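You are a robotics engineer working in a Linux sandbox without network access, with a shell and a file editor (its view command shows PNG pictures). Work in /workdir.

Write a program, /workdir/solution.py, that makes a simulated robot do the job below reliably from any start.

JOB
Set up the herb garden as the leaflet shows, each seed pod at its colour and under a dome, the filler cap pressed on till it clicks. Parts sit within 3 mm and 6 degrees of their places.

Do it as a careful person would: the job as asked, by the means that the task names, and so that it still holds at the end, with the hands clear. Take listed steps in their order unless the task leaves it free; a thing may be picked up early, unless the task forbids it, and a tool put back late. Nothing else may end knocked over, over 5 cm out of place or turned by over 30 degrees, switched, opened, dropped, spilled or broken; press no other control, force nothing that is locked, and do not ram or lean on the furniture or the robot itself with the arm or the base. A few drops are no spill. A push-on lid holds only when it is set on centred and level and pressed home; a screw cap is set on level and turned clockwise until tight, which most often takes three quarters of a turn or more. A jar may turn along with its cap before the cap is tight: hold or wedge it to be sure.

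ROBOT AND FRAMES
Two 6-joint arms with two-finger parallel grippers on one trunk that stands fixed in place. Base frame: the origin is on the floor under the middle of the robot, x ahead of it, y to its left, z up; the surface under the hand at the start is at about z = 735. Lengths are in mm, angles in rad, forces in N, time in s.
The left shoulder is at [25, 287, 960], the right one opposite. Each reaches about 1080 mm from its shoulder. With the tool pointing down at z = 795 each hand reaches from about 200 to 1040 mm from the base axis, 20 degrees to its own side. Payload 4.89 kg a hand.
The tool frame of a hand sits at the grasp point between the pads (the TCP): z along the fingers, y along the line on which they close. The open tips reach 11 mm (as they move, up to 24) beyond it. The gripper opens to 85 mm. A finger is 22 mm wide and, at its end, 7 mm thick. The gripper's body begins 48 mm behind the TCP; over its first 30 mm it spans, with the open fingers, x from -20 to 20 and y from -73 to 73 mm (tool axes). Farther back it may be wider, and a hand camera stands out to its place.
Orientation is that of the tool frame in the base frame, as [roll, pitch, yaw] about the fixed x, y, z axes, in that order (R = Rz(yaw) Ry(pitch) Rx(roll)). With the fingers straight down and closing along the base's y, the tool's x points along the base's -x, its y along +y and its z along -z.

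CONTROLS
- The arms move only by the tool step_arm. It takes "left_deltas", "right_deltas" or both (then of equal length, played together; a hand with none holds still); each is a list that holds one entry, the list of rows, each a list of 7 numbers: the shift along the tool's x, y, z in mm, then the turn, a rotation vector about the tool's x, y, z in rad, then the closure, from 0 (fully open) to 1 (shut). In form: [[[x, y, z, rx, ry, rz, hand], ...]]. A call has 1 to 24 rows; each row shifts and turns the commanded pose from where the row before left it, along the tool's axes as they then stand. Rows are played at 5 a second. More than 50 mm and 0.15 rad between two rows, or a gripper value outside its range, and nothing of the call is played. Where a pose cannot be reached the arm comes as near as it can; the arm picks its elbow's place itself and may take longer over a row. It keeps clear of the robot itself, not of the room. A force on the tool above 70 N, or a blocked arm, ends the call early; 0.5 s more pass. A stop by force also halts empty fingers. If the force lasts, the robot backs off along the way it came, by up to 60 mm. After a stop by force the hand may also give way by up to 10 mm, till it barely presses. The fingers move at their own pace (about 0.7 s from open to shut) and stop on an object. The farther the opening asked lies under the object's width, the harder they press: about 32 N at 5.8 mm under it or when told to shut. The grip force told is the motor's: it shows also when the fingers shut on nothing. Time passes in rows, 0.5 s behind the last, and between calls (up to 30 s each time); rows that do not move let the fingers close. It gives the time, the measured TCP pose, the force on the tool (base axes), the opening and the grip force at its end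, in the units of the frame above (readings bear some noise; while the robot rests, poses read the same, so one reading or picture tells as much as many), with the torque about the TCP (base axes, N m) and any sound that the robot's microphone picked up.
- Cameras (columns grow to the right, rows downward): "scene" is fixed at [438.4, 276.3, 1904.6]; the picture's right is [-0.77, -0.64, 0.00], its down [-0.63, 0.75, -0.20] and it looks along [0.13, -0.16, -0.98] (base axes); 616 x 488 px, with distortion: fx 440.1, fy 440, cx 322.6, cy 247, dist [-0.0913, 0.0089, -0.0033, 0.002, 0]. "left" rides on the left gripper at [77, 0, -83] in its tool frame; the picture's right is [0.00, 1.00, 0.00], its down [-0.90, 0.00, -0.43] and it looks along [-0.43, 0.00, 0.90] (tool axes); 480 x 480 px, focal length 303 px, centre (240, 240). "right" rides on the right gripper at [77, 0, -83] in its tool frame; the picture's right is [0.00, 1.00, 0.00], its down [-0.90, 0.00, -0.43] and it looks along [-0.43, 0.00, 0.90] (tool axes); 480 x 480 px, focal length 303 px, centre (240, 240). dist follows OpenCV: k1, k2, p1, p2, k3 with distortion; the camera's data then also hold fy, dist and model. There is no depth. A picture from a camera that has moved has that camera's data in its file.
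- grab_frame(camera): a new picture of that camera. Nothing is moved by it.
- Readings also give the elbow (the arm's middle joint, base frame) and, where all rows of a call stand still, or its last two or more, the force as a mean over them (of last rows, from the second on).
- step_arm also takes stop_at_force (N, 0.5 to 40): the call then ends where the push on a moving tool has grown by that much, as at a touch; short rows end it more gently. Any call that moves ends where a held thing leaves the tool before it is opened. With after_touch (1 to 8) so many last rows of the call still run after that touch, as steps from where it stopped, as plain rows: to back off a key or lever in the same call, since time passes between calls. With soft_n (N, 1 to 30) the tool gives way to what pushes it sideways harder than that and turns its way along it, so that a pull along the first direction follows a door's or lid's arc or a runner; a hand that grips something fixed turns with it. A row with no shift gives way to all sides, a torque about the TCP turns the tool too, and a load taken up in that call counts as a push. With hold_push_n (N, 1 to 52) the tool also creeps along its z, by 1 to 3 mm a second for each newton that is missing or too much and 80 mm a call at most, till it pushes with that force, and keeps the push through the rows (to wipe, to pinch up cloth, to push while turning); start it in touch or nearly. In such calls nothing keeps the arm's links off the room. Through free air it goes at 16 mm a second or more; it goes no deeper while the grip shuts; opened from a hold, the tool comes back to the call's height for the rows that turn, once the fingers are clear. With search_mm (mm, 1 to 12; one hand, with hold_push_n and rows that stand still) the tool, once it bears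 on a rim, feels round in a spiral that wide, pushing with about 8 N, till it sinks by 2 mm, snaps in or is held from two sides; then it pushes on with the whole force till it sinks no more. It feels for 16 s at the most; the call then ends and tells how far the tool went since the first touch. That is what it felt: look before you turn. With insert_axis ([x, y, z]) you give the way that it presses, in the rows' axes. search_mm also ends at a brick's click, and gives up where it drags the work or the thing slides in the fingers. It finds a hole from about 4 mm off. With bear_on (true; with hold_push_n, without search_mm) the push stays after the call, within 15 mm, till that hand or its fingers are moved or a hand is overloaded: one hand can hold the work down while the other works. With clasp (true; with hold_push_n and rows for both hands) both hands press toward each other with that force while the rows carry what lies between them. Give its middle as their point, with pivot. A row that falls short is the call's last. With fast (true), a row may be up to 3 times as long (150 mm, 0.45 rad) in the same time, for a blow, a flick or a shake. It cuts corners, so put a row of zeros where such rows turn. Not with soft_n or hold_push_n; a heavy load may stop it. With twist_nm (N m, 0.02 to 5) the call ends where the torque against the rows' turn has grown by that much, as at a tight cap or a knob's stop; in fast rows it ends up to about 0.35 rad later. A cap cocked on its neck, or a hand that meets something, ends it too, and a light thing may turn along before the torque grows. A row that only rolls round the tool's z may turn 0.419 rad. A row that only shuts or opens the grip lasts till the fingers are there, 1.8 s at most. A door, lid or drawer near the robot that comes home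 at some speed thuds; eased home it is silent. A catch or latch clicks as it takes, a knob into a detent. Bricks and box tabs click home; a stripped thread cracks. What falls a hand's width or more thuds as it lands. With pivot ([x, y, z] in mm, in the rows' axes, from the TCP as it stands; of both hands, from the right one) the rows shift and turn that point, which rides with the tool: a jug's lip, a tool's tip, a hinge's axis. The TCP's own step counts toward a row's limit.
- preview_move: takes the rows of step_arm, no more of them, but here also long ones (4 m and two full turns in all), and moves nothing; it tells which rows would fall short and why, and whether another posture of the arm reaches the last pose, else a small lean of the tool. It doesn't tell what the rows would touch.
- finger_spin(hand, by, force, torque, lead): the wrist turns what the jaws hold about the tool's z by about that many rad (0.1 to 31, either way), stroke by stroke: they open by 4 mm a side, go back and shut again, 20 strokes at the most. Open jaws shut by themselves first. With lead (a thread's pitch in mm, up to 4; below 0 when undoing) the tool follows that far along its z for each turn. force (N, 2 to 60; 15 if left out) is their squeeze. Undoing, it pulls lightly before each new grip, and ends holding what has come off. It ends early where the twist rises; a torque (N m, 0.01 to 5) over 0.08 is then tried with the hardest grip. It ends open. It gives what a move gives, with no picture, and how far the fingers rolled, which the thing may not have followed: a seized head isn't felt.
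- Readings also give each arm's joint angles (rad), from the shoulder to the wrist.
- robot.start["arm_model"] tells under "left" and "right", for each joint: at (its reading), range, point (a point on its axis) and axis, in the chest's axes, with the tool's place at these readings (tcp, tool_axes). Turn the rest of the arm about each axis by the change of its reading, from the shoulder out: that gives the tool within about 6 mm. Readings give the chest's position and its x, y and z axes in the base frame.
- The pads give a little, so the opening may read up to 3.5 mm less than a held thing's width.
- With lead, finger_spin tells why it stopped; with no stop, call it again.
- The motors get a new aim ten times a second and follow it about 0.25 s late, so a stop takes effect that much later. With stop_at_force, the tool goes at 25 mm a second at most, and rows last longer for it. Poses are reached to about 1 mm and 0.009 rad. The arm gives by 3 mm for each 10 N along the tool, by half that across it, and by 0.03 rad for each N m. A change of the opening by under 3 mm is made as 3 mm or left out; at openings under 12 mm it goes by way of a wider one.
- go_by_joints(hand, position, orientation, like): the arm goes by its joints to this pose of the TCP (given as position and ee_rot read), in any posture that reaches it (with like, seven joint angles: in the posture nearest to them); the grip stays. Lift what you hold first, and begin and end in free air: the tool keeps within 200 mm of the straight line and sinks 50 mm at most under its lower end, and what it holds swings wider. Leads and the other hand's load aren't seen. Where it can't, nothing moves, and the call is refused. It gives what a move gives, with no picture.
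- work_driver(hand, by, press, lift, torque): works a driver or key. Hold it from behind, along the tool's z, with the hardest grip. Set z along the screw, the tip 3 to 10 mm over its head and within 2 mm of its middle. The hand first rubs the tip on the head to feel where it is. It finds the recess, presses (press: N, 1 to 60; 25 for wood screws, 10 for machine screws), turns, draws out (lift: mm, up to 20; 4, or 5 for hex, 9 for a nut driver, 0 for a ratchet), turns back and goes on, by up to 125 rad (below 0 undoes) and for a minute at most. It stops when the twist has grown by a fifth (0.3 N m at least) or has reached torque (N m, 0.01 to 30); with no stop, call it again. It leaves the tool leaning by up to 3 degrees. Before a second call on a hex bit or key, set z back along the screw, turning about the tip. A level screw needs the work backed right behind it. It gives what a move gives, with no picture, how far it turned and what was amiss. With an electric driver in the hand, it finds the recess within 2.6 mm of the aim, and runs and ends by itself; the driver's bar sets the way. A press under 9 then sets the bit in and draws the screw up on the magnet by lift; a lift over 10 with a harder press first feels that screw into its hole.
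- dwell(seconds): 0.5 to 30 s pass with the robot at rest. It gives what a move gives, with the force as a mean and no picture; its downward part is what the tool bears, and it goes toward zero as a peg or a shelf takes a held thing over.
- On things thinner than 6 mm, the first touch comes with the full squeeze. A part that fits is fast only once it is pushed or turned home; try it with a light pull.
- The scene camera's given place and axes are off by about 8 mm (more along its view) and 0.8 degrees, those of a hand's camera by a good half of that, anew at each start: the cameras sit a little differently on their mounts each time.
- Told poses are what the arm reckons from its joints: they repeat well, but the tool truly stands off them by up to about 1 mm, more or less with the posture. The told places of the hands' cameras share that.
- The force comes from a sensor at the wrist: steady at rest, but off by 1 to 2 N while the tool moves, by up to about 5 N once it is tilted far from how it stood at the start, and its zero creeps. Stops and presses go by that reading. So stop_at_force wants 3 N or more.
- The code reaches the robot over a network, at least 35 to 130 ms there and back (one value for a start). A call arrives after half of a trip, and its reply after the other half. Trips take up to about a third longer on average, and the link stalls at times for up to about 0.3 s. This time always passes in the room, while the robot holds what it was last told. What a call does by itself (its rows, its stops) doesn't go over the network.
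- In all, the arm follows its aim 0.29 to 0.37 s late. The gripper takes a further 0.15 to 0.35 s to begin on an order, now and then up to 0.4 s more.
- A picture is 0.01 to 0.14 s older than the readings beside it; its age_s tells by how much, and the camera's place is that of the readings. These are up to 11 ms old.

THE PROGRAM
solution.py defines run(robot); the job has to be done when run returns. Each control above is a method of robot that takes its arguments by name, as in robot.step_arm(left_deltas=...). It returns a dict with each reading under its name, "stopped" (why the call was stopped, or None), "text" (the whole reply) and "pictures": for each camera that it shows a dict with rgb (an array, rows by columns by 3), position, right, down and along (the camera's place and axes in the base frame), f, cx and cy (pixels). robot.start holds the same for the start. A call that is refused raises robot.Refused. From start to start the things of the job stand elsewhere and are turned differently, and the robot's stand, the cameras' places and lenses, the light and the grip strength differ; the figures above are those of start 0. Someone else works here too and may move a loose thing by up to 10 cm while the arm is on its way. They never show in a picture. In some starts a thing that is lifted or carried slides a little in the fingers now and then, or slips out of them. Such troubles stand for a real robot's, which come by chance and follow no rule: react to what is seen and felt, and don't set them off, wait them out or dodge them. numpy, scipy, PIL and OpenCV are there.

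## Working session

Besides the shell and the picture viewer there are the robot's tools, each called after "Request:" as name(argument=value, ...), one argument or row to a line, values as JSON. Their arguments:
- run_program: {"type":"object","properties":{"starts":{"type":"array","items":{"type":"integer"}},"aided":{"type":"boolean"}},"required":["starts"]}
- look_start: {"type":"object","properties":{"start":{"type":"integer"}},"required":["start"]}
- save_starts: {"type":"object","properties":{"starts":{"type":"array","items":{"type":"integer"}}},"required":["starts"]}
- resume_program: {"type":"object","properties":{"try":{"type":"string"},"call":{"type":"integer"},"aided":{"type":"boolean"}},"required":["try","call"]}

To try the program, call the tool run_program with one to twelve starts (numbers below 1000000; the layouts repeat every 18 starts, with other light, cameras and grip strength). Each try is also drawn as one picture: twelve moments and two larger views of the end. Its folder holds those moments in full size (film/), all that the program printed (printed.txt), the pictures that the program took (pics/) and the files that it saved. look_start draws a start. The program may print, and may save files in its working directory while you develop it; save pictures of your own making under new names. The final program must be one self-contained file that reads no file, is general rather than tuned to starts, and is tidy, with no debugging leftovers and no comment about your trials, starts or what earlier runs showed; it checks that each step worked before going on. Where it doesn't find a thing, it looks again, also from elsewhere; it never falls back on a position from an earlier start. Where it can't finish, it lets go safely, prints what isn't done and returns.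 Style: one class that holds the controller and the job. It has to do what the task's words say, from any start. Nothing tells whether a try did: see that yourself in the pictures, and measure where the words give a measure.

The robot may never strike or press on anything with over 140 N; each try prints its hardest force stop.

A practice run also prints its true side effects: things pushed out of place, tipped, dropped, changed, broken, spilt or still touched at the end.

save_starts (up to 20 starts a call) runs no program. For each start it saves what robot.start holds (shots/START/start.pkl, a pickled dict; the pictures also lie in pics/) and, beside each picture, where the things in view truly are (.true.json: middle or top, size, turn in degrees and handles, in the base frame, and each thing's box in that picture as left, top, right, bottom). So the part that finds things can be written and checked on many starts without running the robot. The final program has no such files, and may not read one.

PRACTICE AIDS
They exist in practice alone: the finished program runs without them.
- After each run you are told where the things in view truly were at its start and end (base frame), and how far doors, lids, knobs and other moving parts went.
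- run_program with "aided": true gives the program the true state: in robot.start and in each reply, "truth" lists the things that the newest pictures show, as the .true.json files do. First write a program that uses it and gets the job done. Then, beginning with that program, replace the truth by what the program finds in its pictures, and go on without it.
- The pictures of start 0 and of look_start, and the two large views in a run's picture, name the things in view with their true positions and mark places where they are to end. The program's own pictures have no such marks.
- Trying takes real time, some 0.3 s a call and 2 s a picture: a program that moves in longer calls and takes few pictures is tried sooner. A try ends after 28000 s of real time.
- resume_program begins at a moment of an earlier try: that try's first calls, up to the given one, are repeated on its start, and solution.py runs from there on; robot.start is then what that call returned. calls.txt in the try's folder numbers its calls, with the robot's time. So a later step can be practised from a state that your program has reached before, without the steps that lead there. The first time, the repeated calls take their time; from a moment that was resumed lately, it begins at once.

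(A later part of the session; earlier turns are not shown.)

```bash
cd /workdir/dev; cat src/00_head* src/10_geo* src/20_robot*
```

```text
"""Sets up the herb garden: pump, deck, filler cap, net pots, seed pods, domes, lamp post, lamp hood.

The hand cameras calibrate themselves on a survey of the table. Each part is found by fitting the edges
of its model to the pictures, taken by the grasp that leaves the most room at both ends of its way,
measured again in the fingers, lowered by touch and checked in its place.
"""
from contextlib import suppress
from functools import lru_cache
from itertools import combinations

import cv2
import numpy as np
from numpy.linalg import inv, norm
from scipy.optimize import least_squares, linear_sum_assignment
from scipy.spatial import ConvexHull
from scipy.spatial.transform import Rotation

UP = np.array([0.0, 0.0, 1.0])
CIRCLE = np.array([(np.cos(a), np.sin(a)) for a in np.radians(np.arange(0, 360, 10))])
HANDS, OTHER = {'left': 1, 'right': -1}, {'left': 'right', 'right': 'left'}
NOTHING = np.zeros((0, 16))


class Record:
    """A bundle of named values."""

    def __init__(self, **values):
        self.__dict__.update(values)


class Mishap(Exception):
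    """A step did not work; the message says how."""


# ---------------------------------------------------------------- poses (4 x 4 matrices, mm)

def unit(v):
    return v / (np.linalg.norm(v, axis=-1, keepdims=True) + 1e-12)


def frame(position=(0, 0, 0), axes=None):
    pose = np.eye(4)
    pose[:3, 3] = position
    if axes is not None:
        pose[:3, :3] = axes
    return pose


def turn(axis, degrees):
    return frame(axes=Rotation.from_euler(axis, degrees, degrees=True).as_matrix())


def raised(pose, height):
    return frame((0, 0, height)) @ pose


def apply(pose, points):
    return np.asarray(points, float) @ pose[:3, :3].T + pose[:3, 3]


def nudged(pose, twist, pivot):
    """The pose shifted by twist[:3] and turned by the rotation vector twist[3:] about a point."""
    axes = Rotation.from_rotvec(twist[3:]).as_matrix()
    return frame(pivot + twist[:3] - axes @ pivot, axes) @ pose


def angle_between(a, b):
    return np.degrees(np.arccos(np.clip(unit(a) @ unit(b), -1, 1)))


def tilt_of(pose):
    return angle_between(pose[:3, 2], UP)


def yaw_of(pose):
    return np.degrees(np.arctan2(pose[1, 0], pose[0, 0]))


def spacing(one, two):
    return norm(one[:3, 3] - two[:3, 3])


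def middle_of(thing):
    return apply(thing.pose, thing.kind.middle)


def tool_down(position, yaw=0, lean=0):
    """Tool pose with the fingers down and the camera facing yaw; lean swings the fingers that way."""
    return frame(position) @ turn('z', yaw) @ turn('y', 180 - lean)


def grid(*axes):
    return np.stack(np.meshgrid(*axes, indexing='ij'), -1).reshape(-1, len(axes)).astype(float)


# ---------------------------------------------------------------- shapes
# A piece is (solids, edges). A solid is a box or a cylinder: middle, half sizes, is round, nine axes' entries.
# An edge sample is a point, the normals of the two faces that meet there, and how squarely both faces
# must be seen for it to show where it is not part of the outline.
MARK, SHARP, SMOOTH = 0.0, 0.15, 1.0


def straight_edge(a, b, normal_1, normal_2, sort=SHARP):
    a, b = np.array(a, float), np.array(b, float)
    length = np.linalg.norm(b - a)
    count = int(min(length / 2.9, 8 + length / 9.7)) + 1
    return [[*(a + (b - a) * (i + 0.5) / count), *normal_1, *normal_2, sort] for i in range(count)]


def outline(x, y, width, depth, z, facing=1, outward=1, sort=SHARP):
    """Edges round a level rectangle."""
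    edges = []
    for nx, ny in ((1, 0), (0, 1), (-1, 0), (0, -1)):
        ends = [(x + (nx - s * ny) * width / 2, y + (ny + s * nx) * depth / 2, z) for s in (-1, 1)]
        edges += straight_edge(*ends, (0, 0, facing), (nx * outward, ny * outward, 0), sort)
    return edges


def solid(x, y, width, depth, low, high, is_round=False):
    return [x, y, (low + high) / 2, width / 2, depth / 2, (high - low) / 2, is_round, *np.eye(3).ravel()]


def block(x, y, width, depth, low, high):
    edges = outline(x, y, width, depth, high) + outline(x, y, width, depth, low, -1)
    for sx, sy in grid((-1, 1), (-1, 1)):
        corner = (x + sx * width / 2, y + sy * depth / 2)
        edges += straight_edge((*corner, low), (*corner, high), (sx, 0, 0), (0, sy, 0))
    return [solid(x, y, width, depth, low, high)], edges


def walls(x, y, width, depth, low, high, thickness):
    """A rectangular tube of these outer sizes."""
    solids = []
    for side in (-0.5, 0.5):
        solids += [solid(x + side * (width - thickness), y, thickness, depth, low, high),
                   solid(x, y + side * (depth - thickness), width, thickness, low, high)]
    mouth = outline(x, y, width - 2 * thickness, depth - 2 * thickness, high, outward=-1, sort=MARK)
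    return solids, block(x, y, width, depth, low, high)[1] + mouth


def hole(x, y, radius, z):
    return [], [[x + radius * c, y + radius * s, z, 0, 0, 1, -c, -s, 0, MARK] for c, s in CIRCLE]


def lathe(x, y, profile):
    """A solid of revolution from (radius, height) pairs, listed from the foot up."""
    profile = np.array(profile, float)
    steps = np.diff(profile, axis=0)
    normals = np.vstack([(0, -1), unit(np.c_[steps[:, 1], -steps[:, 0]]), (0, 1)])
    solids, edges = [], []
    for (radius, z), below, above in zip(profile, normals, normals[1:]):
        edges += [[*((x, y) + radius * out), z, *(below[0] * out), below[1], *(above[0] * out), above[1],
                   SHARP if below @ above < 0.5 else SMOOTH] for out in CIRCLE]
    for (r0, z0), (r1, z1), (across, up) in zip(profile, profile[1:], normals[1:]):
        if z1 > z0:
            solids.append(solid(x, y, 2 * min(r0, r1), 2 * min(r0, r1), z0, z1, True))
            for one, two in zip(CIRCLE, np.roll(CIRCLE, 1, axis=0)):
                out = unit(one + two)
                edges += straight_edge((*((x, y) + r0 * out), z0), (*((x, y) + r1 * out), z1),
                                       (*(across * one), up), (*(across * two), up), SMOOTH)
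    return solids, edges


def shape(pieces, clear=False, **traits):
    """A rigid body made of these pieces; clear tells whether one sees through it."""
    solids = np.array([row for piece in pieces for row in piece[0]], float).reshape(-1, 16)
    edges = np.array([row for piece in pieces for row in piece[1]], float)
    low, high = edges[:, :3].min(0), edges[:, :3].max(0)
    points = edges[np.unique(np.round(edges[:, :3] / 4), axis=0, return_index=True)[1], :3]
    return Record(solids=solids, edges=edges, points=points, middle=(low + high) / 2, size=high - low, clear=clear,
                  **traits)


def with_edges(kind, edges, **changes):
    return Record(**vars(kind) | changes | {'edges': edges})


def placed(solids, pose):
    axes = pose[:3, :3] @ solids[:, 7:].reshape(-1, 3, 3)
    return np.c_[apply(pose, solids[:, :3]), solids[:, 3:7], axes.reshape(-1, 9)]


def grown(solids, margin):
    return np.c_[solids[:, :3], solids[:, 3:6] + margin, solids[:, 6:]]


def as_piece(kind, pose):
    """A shape in this pose, as a piece of a larger one."""
    edges, axes = kind.edges, pose[:3, :3].T
    return placed(kind.solids, pose), np.c_[apply(pose, edges[:, :3]), edges[:, 3:6] @ axes, edges[:, 6:9] @ axes, edges[:, 9]]


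def in_solid_axes(solids, points):
    return (points[None] - solids[:, None, :3]) @ solids[:, 7:].reshape(-1, 3, 3)


def gaps(solids, points):
    """Signed distance of each of the placed solids (rows) from each of the points (columns)."""
    local = np.abs(in_solid_axes(solids, points))
    is_round = solids[:, 6] > 0
    local[is_round, :, 0] = np.hypot(local[is_round, :, 0], local[is_round, :, 1])
    local[is_round, :, 1] = 0
    x, y, z = np.moveaxis(local - solids[:, None, 3:6], -1, 0)
    outside = np.sqrt(np.maximum(x, 0) ** 2 + np.maximum(y, 0) ** 2 + np.maximum(z, 0) ** 2)
    return outside + np.minimum(np.maximum(np.maximum(x, y), z), 0)


def nearby(solids, points, margin):
    """Those of the placed solids that may come within the margin of the points."""
    extent = (np.abs(solids[:, 7:].reshape(-1, 3, 3)) @ solids[:, 3:6, None])[..., 0] + margin
    low, high = points.min(0, initial=np.inf), points.max(0, initial=-np.inf)
    return solids[((solids[:, :3] + extent > low) & (solids[:, :3] - extent < high)).all(1)]


def distances(solids, points, limit):
    """Signed distance of each point from the nearest of the placed solids, up to a limit."""
    return gaps(nearby(solids, points, limit), points).min(0, initial=limit)


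def hidden(solids, points, eye):
    """Which of the points have one of the placed solids between them and the eye."""
    if not len(solids) or not len(points):
        return np.zeros(len(points), bool)
    start = in_solid_axes(solids, points)
    way = in_solid_axes(solids, eye[None]) - start + 1e-9
    half = solids[:, None, 3:6] - 0.3
    crossings = np.stack([(-half - start) / way, (half - start) / way])
    enter, leave = crossings.min(0).max(-1), crossings.max(0).min(-1)
    a = (way[..., :2] ** 2).sum(-1)
    b = (way[..., :2] * start[..., :2]).sum(-1)
    root = np.sqrt(np.maximum(b * b - a * ((start[..., :2] ** 2).sum(-1) - half[..., 0] ** 2), 0))
    is_round = solids[:, 6:7] > 0
    enter = np.where(is_round, np.maximum(enter, (-b - root) / a), enter)
    leave = np.where(is_round, np.minimum(leave, (-b + root) / a), leave)
    return (np.maximum(enter, 0) < np.minimum(leave, 1)).any(0)


# ---------------------------------------------------------------- the robot
WIDE_OPEN = 85
ROOMY, EXTRA_MOVE = 36, 15
CAMERA = frame((77.3, 0.4, -83.4)) @ turn('y', -25.5) @ turn('z', 90)
ALL_SIDES = ((0, 15), (90, 10), (0, -12), (0, -33), (-90, 10))
THREE_SIDES = ((0, -33), (-80, 15), (0, 10))
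TABLE_TOP = np.array([solid(0, 0, 4000, 4000, -100, 0)])
BEAM = np.array([solid(0, 0, 350, 960, 600, 800)])


def tip_reach(opening):
    """How far the fingertips stand beyond the TCP: they swing forward as they close."""
    return np.sqrt(57 ** 2 - (opening / 2 - 6.3) ** 2) - 33


@lru_cache(None)
def hand_shape(opening):
    """The gripper in the tool frame. Its body and camera are drawn a little too large."""
    tip = tip_reach(opening)
    fingers = [block(0, side * (opening + inner + outer) / 2, width, outer - inner, tip - back, tip - front)
               for width, inner, outer, back, front in ((22, 0, 8, 5, 0), (22, 0, 11, 10, 5), (22, 0, 13, 40, 10),
                                                        (30, 0, 24, 46, 40), (38, -4, 33, 70, 46)) for side in (-1, 1)]
    fingers.append(block(0, 0, 40, 128 + opening / 5, -100, -48))
    body = [block(0, 0, 80, 80, -190, -90), block(70, 0, 72, 38, -130, -75), block(-43, 0, 32, 42, -130, -77)]
    return shape(fingers + body, fingers=grown(shape(fingers).solids, 1.5))


def open_pads():
    """The edges that the two wide-open finger pads show to the hand's camera, in the tool frame."""
    pieces = []
    for side in (-1, 1):
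        ends = (((11, 44.13, -25.4), (11, 44.13, 6)), ((11, 49.31, -25.4), (11, 49.31, 6)),
                ((11, 45, -26.37), (11, 48.4, -26.37)), ((11, 45, 7.73), (11, 48.4, 7.73)),
                ((-11, 42.77, -25.4), (-11, 42.77, 6)), ((-6, 42.77, 11.2), (6, 42.77, 11.2)))
        for a, b in np.array(ends) * (1, side, 1):
            sight = unit(CAMERA[:3, 3] - (a + b) / 2)
            normal = unit(np.cross(sight, b - a))
            pieces.append(([], straight_edge(a, b, normal, np.cross(unit(b - a), normal), -1)))
    return shape(pieces)


def arm(hand, tool):
    """The arm's posture at a tool pose: the wrist's links, its roll, and how far it is from the shoulder."""
    side, wrist = HANDS[hand], apply(tool, (0, 0, -242))
    offset = wrist - (60, 420 * side, 960)
    heading = np.arctan2(offset[1], offset[0]) + side * np.arcsin(134 / max(norm(offset[:2]), 134))
    out = np.array([np.cos(heading), np.sin(heading), 0])
    link = unit(np.cross(tool[:3, 2], np.cross(UP, out)))
    offset -= 100 * link
    return Record(link=link, roll=np.arctan2(link @ tool[:3, 1], -link @ tool[:3, 0]),
                  stretch=np.hypot(offset @ out, offset[2]) * (offset @ out > 40),
                  joints=np.array([wrist - back * link + aside * side * np.cross(UP, out)
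                                   for back, aside in ((0, 0), (50, 0), (100, 0), (100, 65), (100, 130))]))


def leaning(tool):
    lean = angle_between(tool[:3, 2], -UP)
    return (lean / 14) ** 2 if lean < 58 else np.inf


def strain(hand, tool):
    """How awkward a tool pose is for the arm; infinite where it is out of reach."""
    posture = arm(hand, tool)
    from_other_shoulder = norm(posture.joints[0, :2] - (60, -420 * HANDS[hand]))
    if not 205 < posture.stretch < 808 or abs(posture.roll) > 2.93 or from_other_shoulder < 330:
        return np.inf
    return leaning(tool) + (posture.roll / 2) ** 2 + ((posture.stretch - 505) / 270) ** 12


def sweep(hand, start, end, count):
    """Poses from start to end; the wrist rolls the way round that keeps it within its range."""
    rolls = np.linspace(arm(hand, start).roll, arm(hand, end).roll, count + 1)
    poses = np.linspace(start, end, count + 1)
    for pose, roll in zip(poses, rolls):
        z = pose[:3, 2] = unit(pose[:3, 2])
        link = arm(hand, pose).link
        x = pose[:3, 0] = -link * np.cos(roll) - np.cross(z, link) * np.sin(roll)
        pose[:3, 1] = np.cross(z, x)
    return poses


def rows_along(poses):
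    """The shifts and turns that lead from each pose to the next."""
    steps = inv(poses[:-1]) @ poses[1:]
    return np.c_[steps[:, :3, 3], Rotation.from_matrix(steps[:, :3, :3]).as_rotvec()]


def path(hand, start, end, stride):
    """The poses after start that lead to end in rows of at most stride mm."""
    count = 1
    while True:
        poses = sweep(hand, start, end, count)
        rows = rows_along(poses)
        excess = max(norm(rows[:, :3], axis=1).max() / stride, norm(rows[:, 3:], axis=1).max() / 0.145)
        if excess <= 1:
            return poses[1:]
        count = int(count * excess) + 1


def viewpoint(hand, target, distance, yaw, lean, lowest):
    """A tool pose within reach, no lower than lowest, from which the camera has the target clear of the fingers."""
    tool = tool_down((0, 0, 0), yaw, lean)
    sight, camera = apply(tool, (-0.24, 0, 0.97)), apply(tool, (77, 0, -83))
    distance = max(distance, (target[2] - camera[2] - lowest) / sight[2])
    tool[:3, 3] = target - distance * sight - camera
    outward = unit(np.array([max(target[0] - 60, 200), target[1] - 420 * HANDS[hand]]))
    for _ in range(40):
        stretch = arm(hand, tool).stretch
        tool[:2, 3] += 10 * outward * (int(stretch < 235) - int(stretch > 795))
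    return tool


def crowding(hand, tool, opening, room):
    """How closely the hand comes to the solids and the edge points of a room; infinite where it would touch."""
    body = hand_shape(opening)
    points = apply(tool, body.points)
    close = room.points[((room.points > points.min(0) - 12) & (room.points < points.max(0) + 12)).all(1)]
    points = points[points[:, 2] < close[:, 2].max(initial=points[:, 2].min()) + 12]
    clearances = np.r_[gaps(nearby(room.solids, points, 12), points).min(1),
                       distances(placed(body.solids, tool), close, 12).min(initial=12),
                       distances(room.solids, arm(hand, tool).joints, 82).min() - 70,
                       distances(room.furniture, apply(tool, body.points[::9]), 32).min() - 20]
    return np.inf if clearances.min() < 0.8 else np.maximum(30 / clearances ** 2 - 0.2, 0).sum()


def cost_of(move):
    return move.cost
```

```bash
cd /workdir/dev; cat src/25_kit* src/40_move*
```

```text
# ---------------------------------------------------------------- the kit
# A part's origin lies in the middle of its underside, with z up as it is to sit.
HOLES = [(48 * i, -11.8) for i in range(-2, 3)]
STRIP = grid(np.arange(-14, 15, 2), (-41, -40, -39), [5.5])
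TRAY_FLOOR, CAP_STROKE, SEATED_PROOF, PATIENCE = 4, 1.4, 0.35, 12
POD_TOP = np.array([(radius * c, radius * s, z) for radius, z in ((8.5, 60), (11.3, 53)) for c, s in CIRCLE])
ALL_ROUND, ACROSS_Y, ACROSS_X = range(0, 360, 15), (0, 180), (90, 270)
STEEP, SLANTED = (0, -12, 12, -24, 24), (0, -12, 12, -24, 24, -36, 36, -45, 45)


def grasps(spot, width, azimuths, leans=STEEP, cost=0.0):
    """Ways to hold a part that is this wide, with the fingertips reaching down to the origin of the frame spot."""
    found = []
    for azimuth, lean in grid(azimuths, leans):
        aside = np.clip(lean / 7, -6, 6)
        tips = tool_down(UP * (11 - abs(aside)) * abs(np.sin(np.radians(lean))), azimuth, lean)
        found.append(Record(pose=spot @ tips @ frame((-aside, 0, -tip_reach(width))), width=width, cost=cost))
    return found


def side_grasps(height, width, depth, faces, cost=0.0):
    """Ways to hold a part from its side, with the fingertips reaching this far past its axis."""
    spots = [frame(UP * height) @ turn('z', face) @ turn('y', 90) @ frame(-UP * depth) for face in faces]
    return [grasp for spot in spots for grasp in grasps(spot, width, ACROSS_Y, SLANTED + (-54,), cost)]


def end_grasps(length, depth):
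    """Ways to hold a lying round part between its two ends."""
    spots = [frame(UP * length / 2) @ turn('z', face) @ turn('y', 90) @ frame(-UP * depth) for face in ACROSS_Y]
    return [grasp for spot in spots for grasp in grasps(spot, length, ACROSS_X, SLANTED, 2)]


def part(name, pieces, period=360, holds=(), toppled=(), **traits):
    """A kind of thing.

    period: the turn in degrees after which it is the same again, 0 if it is round.
    toppled: the turns that lay it down. entry: how far it goes down into or over its seat.
    nests: how deep it may stand in a hole. shelves: the heights at which other things may lie on it.
    proof: the share of its edges that pictures have to show. black: whether it is darker than all round it.
    leeway, slant: how far off its place its top may look, and by how many degrees it may seem to lean.
    drop: how far above its seat it may be let go. squeeze: how far under its width the fingers are sent.
    """
    usual = dict(entry=0, nests=0, shelves=(), proof=0.4, black=False, leeway=4, slant=6, drop=4, squeeze=9)
    kind = shape(pieces, name=name, period=period, grasps=holds, **usual | traits)
    kind.large, kind.seated = kind.size.max() > 150, kind
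    lying = [attitude @ frame(-kind.middle) for attitude in toppled]
    kind.lying = [raised(pose, -apply(pose, kind.points)[:, 2].min()) for pose in lying]
    return kind


def tray(rack_y, *fittings):
    rim = walls(0, 0, 282.4, 328.4, 0, 10.5, 5)[0], block(0, 0, 282.4, 328.4, 0, 10.5)[1]
    floor = [solid(0, 0, 274, 320, 0, TRAY_FLOOR)], []
    return part('tray', [rim, floor, block(0, rack_y, 256, 40, 4, 26), *fittings], shelves=(26,))


TRAYS = {'left': tray(-26, walls(-95, -115, 40, 24, 4, 33, 4.3)), 'right': tray(-30.5)}
TANK = part('tank', [walls(0, 0, 259, 118.6, 0, 76, 2.1), walls(0, 74.4, 41, 26.4, 0, 76, 5.2),
                     walls(0, 33.2, 47.4, 37.3, 9, 16.5, 2.7), block(0, 0, 255, 114.5, 0, 9),
                     block(124.4, 0, 6, 114, 9, 70.3), block(-124.4, 0, 6, 114, 9, 70.3)], shelves=(9,))
PUMP = part('pump', [block(0, 0, 39.4, 29.7, 0, 33), lathe(0, 0, [(4.7, 33), (4.7, 43.5)])], 180,
            grasps(frame(UP * 20), 40, ACROSS_X, SLANTED) + grasps(frame(UP * 25), 40, ACROSS_X, cost=4)
            + grasps(frame(UP * 22), 30, ACROSS_Y, SLANTED) + grasps(frame(UP * 35), 9, ALL_ROUND, cost=25),
            [turn('x', 90), turn('y', 90)], entry=8, proof=0.26, black=True)
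DECK = part('deck', [block(0, 0, 250, 110, 0, 5), lathe(0, 37.2, [(13, 5), (13, 23.5)]), hole(0, 37.2, 8.8, 23.5),
                     *(hole(x, y, 15.8, 5) for x, y in HOLES),
                     *(([], outline(x, -39.8, 36.3, 7.6, 5.3, sort=MARK)) for x, _ in HOLES)], 360,
            grasps(frame((0, 37.2, 8)), 26, ACROSS_X) + grasps(frame((0, 37.2, 8)), 26, ALL_ROUND, cost=4), entry=6,
            shelves=(5.5,), proof=0.38, drop=3)
# In the tank the deck's dark outline cannot be told from the dark gap round it.
DECK.seated = with_edges(DECK, DECK.edges[(np.abs(DECK.edges[:, :2]) < (124, 54)).all(1)])
CAP = part('filler cap', [lathe(0, 0, [(16.5, 0), (16.5, 13.1)])], 0, grasps(frame(UP * 3), 33, ALL_ROUND),
           entry=10, proof=0.56)
POT = part('net pot', [lathe(0, 0, [(11.8, 0), (13.8, 20), (15.8, 39.9), (19.1, 39.9), (19.1, 52)]),
                       hole(0, 0, 13.3, 52)], 0,
           grasps(frame(UP * 42.5), 38, ALL_ROUND, SLANTED) + side_grasps(44, 38, 5, ACROSS_Y)
           + side_grasps(25, 29, 5, ACROSS_Y) + end_grasps(52, 6), [turn('y', 80)], entry=40, nests=41, proof=0.48,
           leeway=6, slant=20, drop=8, squeeze=5.5)
POD = part('seed pod', [lathe(0, 0, [(7.5, 0), (9.4, 23), (11.2, 45.7), (11.3, 45.7), (11.3, 59.9)])], 0,
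           grasps(frame(UP * 50), 22, ALL_ROUND, SLANTED) + side_grasps(48, 22, 5, ACROSS_Y) + end_grasps(60, 4),
           [turn('y', 85)], entry=46, nests=48, leeway=6, slant=20, drop=8, squeeze=3)
DOME = part('dome', [lathe(0, 0, [(20.9, 0), (20.7, 20), (20, 27), (18.3, 32), (12, 35), (5, 36)])], 0,
            grasps(frame(UP * 11), 43, ALL_ROUND), entry=12, clear=True, proof=0.36, leeway=9, slant=20, drop=6,
            squeeze=4.5)
# On a pot the dome's foot cannot be told from the pot's rim.
DOME.seated = with_edges(DOME, DOME.edges[DOME.edges[:, 2] > 13])
POST = part('lamp post', [block(0, 0, 30, 14, 0, 173), block(0, 0, 22, 9.5, 173, 198)], 180,
            grasps(frame(UP * 148), 14, ACROSS_Y, SLANTED) + grasps(frame(UP * 148), 30, ACROSS_X, SLANTED)
            + [grasp for height in (65, 95, 115, 135) for width, depth, faces, cost in
               ((30, 1, ACROSS_X, 18), (30, 5, ACROSS_X, 4), (30, 12, ACROSS_X, 2), (14, 9, ACROSS_Y, 2))
               for grasp in side_grasps(height, width, depth, faces, cost + 4 + abs(height - 95) / 20)],
            [turn('x', 90)], entry=57, nests=59, proof=0.44, leeway=7, drop=25)
HOOD = part('lamp hood', [walls(0, 0, 33, 21, 0, 28, 5.3), block(0, -87.2, 234, 49.2, 0, 13.3),
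                          block(0, -36.5, 32.6, 52, 0, 12.6), hole(95.9, -87.2, 5.6, 13.3)], 360,
            grasps(frame((0, -44, 2)), 33, ACROSS_X, SLANTED), entry=25, shelves=(13,), proof=0.5, leeway=6)
STOCK = ((DECK, 'left'), (HOOD, 'right'), (POT, 'left'), (POD, 'right'), (CAP, 'left'), (DOME, 'right'),
         (POST, 'left'), (PUMP, 'left'))


def leaflet_steps():
    """The steps in the leaflet's order: a kind of part, the step that it sits on, and where on that."""
    def step(kind, base, *offset):
        return Record(kind=kind, base=base, offset=frame(offset), part=None, hue=np.zeros(3), tries=0)

    deck, post = step(DECK, None, 0, 0, 70.3), step(POST, None, 0, 74.4, 19)
    pots = [step(POT, deck, *HOLES[index], -34.6) for index in (2, 1, 3, 0, 4)]
    return [step(PUMP, None, 0, 33, 9), deck, step(CAP, deck, 0, 37.2, 13.4), *pots,
            *(step(POD, pot, 0, 0, 4) for pot in pots), *(step(DOME, pot, 0, 0, 40) for pot in pots),
            post, step(HOOD, post, 0, 0, 173)]


class Gardener:
    """Drives the robot, keeps track of the parts and puts them together."""

    def __init__(self, robot):
        self.robot, self.reading, self.heard = robot, robot.start, ''
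        self.aim = {hand: self.measured(hand) for hand in HANDS}
        self.opening = dict.fromkeys(HANDS, WIDE_OPEN)
        self.mount = dict.fromkeys(HANDS, frame())
        self.table, self.leaflet = 735.0, NOTHING
        self.steps = leaflet_steps()
        self.things = [Record(kind=kind, pose=None, last_seen=None, sought_at=None, misses=0)
                       for kind in (*TRAYS.values(), TANK, *(step.kind for step in self.steps))]
        self.trays, self.tank = dict(zip(TRAYS, self.things)), self.things[2]
        self.out_of_reach = {hand: [] for hand in HANDS}
        self.held = None
        self.inspected = None

    # ------------------------------------------------------------ moving

    def measured(self, hand):
        axes = Rotation.from_euler('xyz', self.reading[hand + '_ee_rot']).as_matrix()
        return frame(self.reading[hand + '_position'], axes)

    def width(self, hand):
        return self.reading[hand + '_grip_width']

    def force(self, hand):
        return np.array(self.reading[hand + '_contact_force'])

    def load(self, hand):
        """The thing that a hand holds, if any."""
        return self.held.thing if self.held and self.held.hand == hand else None

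    def play(self, hand, rows, **options):
        """Plays rows of shifts and turns; tells whether they ran to their end."""
        rows = [[*row, 1 - self.opening[hand] / WIDE_OPEN] for row in np.asarray(rows).tolist()]
        for first in range(0, len(rows), 24):
            try:
                self.reading = self.robot.step_arm(**{hand + '_deltas': [rows[first:first + 24]]}, **options)
            except self.robot.Refused as refusal:
                raise Mishap(f'a move was refused: {refusal}') from refusal
            self.heard += str(self.reading.get('heard') or '')
            if self.reading['stopped']:
                if 'changed by as much' not in self.reading['stopped']: log('   stop:', self.reading['stopped'][:200], self.force(hand))  #D
                return False
        return True

    def move(self, hand, *goals, stride=45, **options):
        """Moves through the poses and comes to rest; tells whether the hand got there."""
        legs = [path(hand, start, end, stride) for start, end in zip((self.aim[hand], *goals), goals)]
        poses = np.vstack([[self.aim[hand]], *legs, [goals[-1]] * 2])
        arrived = self.play(hand, rows_along(poses), **options)
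        tool = self.measured(hand)
        if arrived and spacing(tool, poses[-1]) < 6 + 0.4 * norm(self.force(hand)):
            self.aim[hand] = poses[-1]
        else:
            if arrived: log('   SHORT', ps(poses[-1]), ps(tool), self.reading['text'][:300])  #D
            if arrived and 'out of reach' in self.reading['text']:
                self.out_of_reach[hand].append(goals[-1])
            self.aim[hand], arrived = tool, False
        if self.load(hand):
            self.check_grip(settle=not arrived)
        return arrived

    def set_fingers(self, hand, opening):
        self.opening[hand] = float(np.clip(opening, 0, WIDE_OPEN))
        self.play(hand, np.zeros((4, 6)))

    def gripping(self, hand):
        return self.width(hand) > 3 and self.reading[hand + '_grasp_force'] > 4

    def check_grip(self, settle):
        """Keeps track of the held thing, or of where it fell from."""
        hand, thing = self.held.hand, self.held.thing
        thing.pose = self.measured(hand) @ thing.in_hand
        if settle:
            self.set_fingers(hand, self.opening[hand])
        if not self.gripping(hand):
            self.held = None
            self.lose(thing)
            self.move(hand, raised(self.aim[hand], max(self.table + 260 - self.aim[hand][2, 3], 20)), stride=20)
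            raise Mishap(f'the {thing.kind.name} slipped out of the fingers')

    def travel(self, hand, goal):
        """Goes to a pose in free air, over whatever is in the way but no higher."""
        start, load = self.aim[hand], self.load(hand)
        solids, points = self.room(load).solids, hand_shape(round(self.width(hand))).points[::3]
        if load:
            points = np.vstack([points, apply(load.in_hand, load.kind.points[::2])])

        def clearance(tool):
            return min(distances(solids, apply(tool, points), 18).min(),
                       distances(solids, arm(hand, tool).joints, 88).min() - 70)

        needed = min(clearance(start), clearance(goal)) - 1
        for level in np.arange(min(start[2, 3], goal[2, 3], self.table + 400), self.table + 480, 20):
            out, back = (raised(pose, max(level - pose[2, 3], 0)) for pose in (start, goal))
            if all(clearance(tool) > needed for tool in sweep(hand, out, back, 2 * len(path(hand, out, back, 35)))):
                break
        if not self.move(hand, out, back, goal, stride=32 if load else 45):
            raise Mishap(f'the {hand} hand was stopped on its way')

    def stand_aside(self, hand):
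        """Lifts a hand away to its own side."""
        rest = tool_down((430, 560 * HANDS[hand], self.table + 440))
        if self.load(hand):
            x, y, _ = self.trays[hand].last_seen
            rest = frame((0.8 * x, y + 120 * HANDS[hand], self.table + 330), self.aim[hand][:3, :3])
        if spacing(self.aim[hand], rest) > 10:
            self.travel(hand, rest)

    def take_turn(self, hand):
        """Clears the table for one hand."""
        self.stand_aside(OTHER[hand])
```

```bash
cd /workdir/dev; cat src/50_see*; cat ck.py rv.py; ls
```

```text
    # ------------------------------------------------------------ knowing where things are

    def located(self, *without):
        return [thing for thing in self.things if thing.pose is not None and thing not in without]

    def missing(self, kind=None):
        return [thing for thing in self.things if thing.pose is None and kind in (None, thing.kind)]

    def garden(self):
        """The tank and the parts that are in their places."""
        return [self.tank, *(step.part for step in self.steps if step.part)]

    def loose(self, kind=None):
        """The parts that are not yet in their places."""
        garden = self.garden()
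        return [thing for thing in self.things if thing.kind.grasps and thing not in garden and kind in (None, thing.kind)]

    def opaque(self, *without):
        return np.vstack([self.leaflet, *(placed(thing.kind.solids, thing.pose)
                                          for thing in self.located(*without) if not thing.kind.clear)])

    def seat(self, step):
        """Where the part of a step belongs."""
        base = step.base
        return (self.tank.pose if base is None else base.part.pose if base.part else self.seat(base)) @ step.offset

    def floor_under(self, point):
        trays = [tray.pose[2, 3] + TRAY_FLOOR for tray in self.trays.values() if tray.pose is not None
                 and (np.abs(apply(inv(tray.pose), point)[:2]) < tray.kind.size[:2] / 2).all()]
        return max(trays, default=self.table)

    def lose(self, thing):
        log('   LOST', thing.kind.name, ps(thing.pose))  #D
        thing.last_seen, thing.pose, thing.sought_at = middle_of(thing), None, None

    def clashes(self, kind, pose):
        """Whether a thing in this pose would be inside the table or another thing."""
        def exposed(kind, pose):
            points = np.vstack([kind.points, (kind.points + kind.middle) / 2]) if kind is PUMP else kind.points
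            return apply(pose, points[points[:, 2] >= kind.nests * (tilt_of(pose) < 15)])

        def inside(solids, points):
            return (distances(solids, points, 0) < -2.5).sum() > 1

        middle = apply(pose, kind.middle)
        at_seat = self.tank.pose is not None and any(norm(middle - apply(self.seat(step), kind.middle)) < 25
                                                     for step in self.steps if step.kind is kind)
        return (apply(pose, kind.points)[:, 2].min() < self.table - 6
                or any(other.kind is kind and norm(middle - middle_of(other)) < 15 for other in self.located())
                or any(inside(placed(kind.solids, pose), exposed(other.kind, other.pose))
                       or inside(placed(other.kind.solids, other.pose), exposed(kind, pose))
                       for other in self.located(*self.garden() * at_seat)))

    # ------------------------------------------------------------ looking

    def snap(self, hand):
        picture = self.robot.grab_frame(camera=hand)['pictures'][hand]
        view = view_of(picture, self.width(hand))
        view.pose, view.tool = view.told @ self.mount[hand], view.told @ inv(CAMERA)
        keep_view(self, hand, view, picture)  #D
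        self.aim[hand] = frame(view.tool[:3, 3], self.aim[hand][:3, :3])
        return view

    def look_at(self, hand, target, angles, distance):
        """Pictures of a spot from each (yaw, lean), taken from above anything that may stand there."""
        hand, views = OTHER[hand] if self.load(hand) else hand, []
        self.take_turn(hand)
        self.opening[hand] = WIDE_OPEN
        for yaw, lean in angles:
            self.travel(hand, viewpoint(hand, target, distance, yaw * HANDS[hand], lean, self.table + 255))
            views.append(self.snap(hand))
        return views

    def evidence(self, kind, pose, views, others):
        """How well the views bear out that a thing has this pose."""
        near = views_of(apply(pose, kind.middle), views, 5)
        edges = match(kind, pose, near, others)[0] + shift_scores(kind, pose, np.zeros((1, 3)), near)[0]
        inside = apply(pose, 0.7 * kind.points + 0.3 * kind.middle)
        too_bright = kind.black and np.median(seen_colours(inside, near, others)) > 0.55
        return edges / 2 if len(near) > 1 and not too_bright else 0

    def judge(self, kind, poses, views):
        """The poses refined, each with its evidence."""
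        others = self.opaque()
        for pose in poses:
            near, upright = views_of(apply(pose, kind.middle), views, 5), tilt_of(pose) < 0.01
            pose = fit(kind, pose, near, others, UPRIGHT if upright else ANY_WAY)
            above = pose[2, 3] - self.floor_under(pose[:3, 3])
            if upright and kind.grasps and abs(above) < 5:
                pose = fit(kind, raised(pose, -above), near, others, SLIDING, (2, 1.5))
            yield Record(pose=pose, score=self.evidence(kind, pose, views, others))

    def candidates(self, kind, centre, radius, views):
        """Batches of likely poses for things of a kind: standing, lying, at their seats, on top of other things."""
        low, high = np.array(centre[:2]) - radius, np.array(centre[:2]) + radius
        floor, count = self.table + TRAY_FLOOR / 2, 3 if kind.size[0] > 200 else 20
        yield search(kind, [frame()], low, high, floor, views, count)
        if kind is POST:
            near = views_of(np.array([*centre[:2], floor]), views, 7)
            yield [pose for point, along in straight_lines(near, self.table, self.located(), self.opaque(), 10)
                   for pose in poses_along(kind, point, along, views_of(point, views, 5))]
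        elif kind.lying:
            yield search(kind, kind.lying, low, high, floor, views, count)
        if kind.grasps and self.tank.pose is not None:
            seats = [self.seat(step) for step in self.steps if step.kind is kind and not step.part]
            yield [perched(kind, seat, views) for seat in seats if norm(seat[:2, 3] - centre[:2]) < radius]
            for thing in self.located():
                for level in thing.kind.shelves if tilt_of(thing.pose) < 5 else ():
                    outline_points = apply(thing.pose, thing.kind.points)[:, :2]
                    first, last = np.maximum(low, outline_points.min(0)), np.minimum(high, outline_points.max(0))
                    for rests in ([frame()], kind.lying) if (first < last).all() else ():
                        yield search(kind, rests, first, last, thing.pose[2, 3] + level, views, 4) if rests else []

    def adopt(self, kind, findings, least, views):
        """Takes the best findings with at least this score for the missing things of a kind."""
        for found in sorted(findings, key=lambda found: -found.score):
            if found.score > least and self.missing(kind) and not self.clashes(kind, found.pose):
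                thing = self.missing(kind)[0]
                thing.pose = found.pose
                log('   found', kind.name, ps(found.pose), round(found.score, 2))  #D
                if kind is POD:
                    thing.hue = unit(tint(apply(found.pose, POD_TOP), views, self.opaque()))

    def find(self, kind, centre, radius, views):
        """Looks in the views for the missing things of a kind."""
        findings = []
        for poses in self.candidates(kind, centre, radius, views) if self.missing(kind) else ():
            findings += self.judge(kind, poses, views)
            self.adopt(kind, findings, kind.proof + 0.05, views)
            if not self.missing(kind):
                break
        self.adopt(kind, findings, kind.proof, views)
        if self.missing(kind): log('   not found', kind.name, [(ps(f.pose), round(f.score, 2)) for f in sorted(findings, key=lambda f: -f.score) if not self.clashes(kind, f.pose)][:2])  #D

    def look_for(self, thing, attempt):
        """Looks for a thing where it was last seen, and then all over the table, from other sides at each attempt."""
        angles = np.array(ALL_SIDES) + (20 * (attempt % 3 - 1), 0)
        places = [(thing.last_seen, 130), *((np.array([620, y, self.table]), 280) for y in (0, 350, -350))]
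        for centre, radius in [places[0], *sorted(places[1:], key=lambda place: norm(place[0] - thing.last_seen))]:
            target = np.array([*centre[:2], self.table + 30])
            views = self.look_at('left' if centre[1] > 0 else 'right', target, angles, 230 + 0.7 * radius)
            for other in self.located(*self.garden()):
                if other.kind.grasps and norm(middle_of(other)[:2] - centre[:2]) < radius:
                    if 0 != self.evidence(other.kind, other.pose, views, self.opaque(other)) < 0.6 * other.kind.proof:
                        self.lose(other)
            for kind in dict.fromkeys(other.kind for other in self.missing()):
                self.find(kind, centre, radius, views)
            if thing.pose is not None:
                return
        raise Mishap(f'the {thing.kind.name} is nowhere to be seen')

    def survey(self):
        """Pictures both trays and the tank, calibrates the cameras on them, and finds what they show."""
        views, centres, points = [], {}, []
        for hand in HANDS:
            self.move(hand, raised(self.aim[hand], self.table + 415 - self.aim[hand][2, 3]))
        for hand, side in HANDS.items():
            self.take_turn(hand)
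            own = []
            for x in (740, 420):
                self.travel(hand, tool_down((x, 250 * side, self.table + 415)))
                own.append(self.snap(hand))
            centres[hand] = darkest_patch(own, (330, 320 * side - 230), (950, 320 * side + 230), self.table)
            own += self.look_at(hand, centres[hand] + 15 * UP, ALL_SIDES, 370)
            self.mount[hand], seen = calibrate(own)
            for view in own:
                view.pose = view.told @ self.mount[hand]
            views += own
            points.append(seen)
        self.take_stock(views, centres, np.vstack(points))

    def take_stock(self, views, centres, points):
        """Finds the leaflet, the trays, the tank and the parts in the survey's views."""
        above = points[:, 2] - self.table
        self.leaflet = upright_board(points[(above > 85) & (above < 330) & (norm(points[:, :2], axis=1) < 1350)], self.table)
        for hand, tray in self.trays.items():
            tray.last_seen = centres[hand]
            self.find(tray.kind, centres[hand], 70, views)
        self.tank.last_seen = sum(centres.values()) / 2
        self.find(TANK, self.tank.last_seen, 150, views)
        for kind, hand in STOCK:
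            tray, large = self.trays[hand].pose, kind.size[0] > 200
            centre = centres[hand] if tray is None else apply(tray, (0, 91 * large, 0))
            for thing in self.missing(kind):
                thing.last_seen = centre
            self.find(kind, centre, 70 if large else 240, views)

    # ------------------------------------------------------------ checking the garden

    def register(self, views, reach):
        """Moves the garden as a whole to where the views show it, up to reach mm away; tells whether they do."""
        garden, tank = self.garden(), self.tank.pose
        whole = shape([as_piece(thing.kind.seated, inv(tank) @ thing.pose) for thing in garden if not thing.kind.clear],
                      period=360)
        others, starts = self.opaque(*garden), [tank]
        if reach > 20:
            starts += search(whole, [frame()], tank[:2, 3] - reach, tank[:2, 3] + reach, self.table, views, 2)
        elif reach:
            near = np.linspace(-reach, reach, 29)
            starts.append(likeliest(whole, [tank @ turn('z', yaw) for yaw in range(-6, 7)], grid(near, near, [0]), views))
        pose, score, count = best_fit(whole, starts, views, others, UPRIGHT if reach else UPRIGHT / (8, 8, 30, 300))
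        log(f'   register v{views[-1].n} {score:.2f}/{count} d={(pose[:3, 3] - tank[:3, 3]).round(1)} yaw {yaw_of(pose) - yaw_of(tank):.2f}')  #D
        for thing in garden if score > SEATED_PROOF and count > 25 else ():
            thing.pose = pose @ inv(tank) @ thing.pose
        return score > SEATED_PROOF or count < 100

    def in_place(self, step, pose):
        """Whether a part in this pose sits as the step wants it."""
        kind, off = step.kind, inv(self.seat(step)) @ pose
        top = kind.middle + UP * kind.size / 2
        yaw = (yaw_of(off) + 45) % kind.period - 45 if kind.period else 0
        return norm(apply(off, top) - top) < kind.leeway and abs(yaw) < 6 and tilt_of(pose) < kind.slant

    def sits(self, step, views):
        """Measures a seated part again; tells whether it is in its place, as far as the views show it."""
        kind, seat, others = step.kind.seated, self.seat(step), self.opaque(step.part)
        starts = [seat, *(frame((*way, 0)) @ seat for way in 2.2 * CIRCLE[::9])]
        freedom = ANY_WAY if kind in (POST, HOOD) and len(views) > 1 else SLIDING / 5
        pose, score, count = best_fit(kind, starts, views, others, freedom, (2, 2, 1.5))
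        fine = score > (0.8 if kind.black else 1) * SEATED_PROOF and self.in_place(step, pose)
        if kind is POD:
            fine &= tint(apply(pose, POD_TOP), views, others) @ step.hue > 0.22
        note_seat(self, step, pose, score, count, fine, views)  #D
        if fine and count > 60 and len(views) > 1:
            step.part.pose = raised(pose, seat[2, 3] - pose[2, 3])
        return fine or count < 20 + 10 * len(views)

    def inspect(self, hand, angles, steps):
        """Measures the garden from these sides; gives those of the steps whose parts are not in their places."""
        centre = apply(self.tank.pose, (0, 10, 60 + 45 * (self.loose(POST) == [])))
        views = self.look_at(hand, centre, angles, 270)
        if not self.register(views, 18):
            self.register(views, 130)
            raise Mishap('the tank is not where it was')
        for step in self.steps:
            if step.kind is POD and step.base.base.part and len(self.loose(POD)) == len(HOLES):
                strip = STRIP + (step.base.offset[0, 3], 0, 0)
                step.hue = unit(tint(apply(step.base.base.part.pose, strip), views, self.opaque()))
        return [step for step in self.steps if step.part and not self.sits(step, views) and step in steps]

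from rv import *
import off
class _U(pickle.Unpickler):
    def persistent_load(s, n): return Record if n == 'Record' else KN[n]
def cks(run): return sorted(int(f.split('/')[-1][:-4]) for f in glob.glob(f'/workdir/runs/{run}/ck/*.pkl'))
def ck(run,call):
    G=Gardener.__new__(Gardener); d=_U(open(f'/workdir/runs/{run}/ck/{call}.pkl','rb')).load()
    G.__init__(Record(start=d['reading'])); G.__dict__.update(d); return G
def show(m):
    if m.cost==np.inf: return 'no plan'
    a,b=(angle_between((p@m.grasp.pose)[:3,2],-UP) for p in (m.thing.pose,m.goal))
    return f'plan {m.thing.kind.name}{ps(m.thing.pose)} {"" if m.step else "PARK" + ps(m.goal)} {m.hand} c{m.cost:.0f} ({m.pick.cost:.0f},{m.place.cost:.0f}) w{m.grasp.width} o{m.pick.opening}/{m.place.opening} lean {a:.0f}/{b:.0f}'
from off import *
KN={**TRAYS,**{k.name:k for k in(TANK,PUMP,DECK,CAP,POT,POD,DOME,POST,HOOD)}}
class Run:
    def __init__(s,name):
        s.d=glob.glob(f'/workdir/runs/{name}*')[0]; s.meta,s.fits=pickle.load(open(s.d+'/meta.pkl','rb'))
    def view(s,n):
        m=s.meta[n]; v=view_of(dict(m,rgb=cv2.imread(f'{s.d}/v/{n}.png')[...,::-1]),85); v.hand=m['hand']; v.fingers=m['fingers']; v.pose=v.told@m['mount']; v.n=n; v.tool=v.told@inv(CAMERA); return v
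    def raw(s,n): return gam(cv2.imread(f'{s.d}/v/{n}.png')[::-1,::-1,::-1])
    def crop(s,i,size=380,pad=40):
        f=s.fits[i]; return crop(KN[f['kind']],f['pose'],s.view(f['view']),size,f['others'],pad)
if __name__=='__main__':
    R=Run(sys.argv[1]); a=sys.argv[3:]
    mont([cv2.resize(R.raw(int(x[1:])),(400,400),interpolation=cv2.INTER_AREA) if x[0]=='v' else R.crop(int(x),400) for x in a],int(sys.argv[2]),labels=a)
def recal(R,ns):
    V=[R.view(n) for n in ns]; M={h:calibrate([v for v in V if v.hand==h])[0] for h in HANDS}
    for m in R.meta: m['mount']=M[m['hand']]
a.py
ba.py
base.py
base2.py
build.py
cal004.pkl
ck.py
debug.py
dims.py
dims2.py
dims3.py
ed.py
ev.sh
f1.py
f10.py
f11.py
f2.py
f3.py
f4.py
f5.py
f6.py
f7.py
f8.py
f9.py
geo.py
h1.py
lg.sh
mont.py
o1.py
o2.py
off.py
refine.py
rv.py
s1.py
s2.py
s3.py
s4.py
src
t1.py
t2.py
t3.py
t3b.py
t4.py
t5.py
t6.py
t7.py
t8.py
t9.py
```

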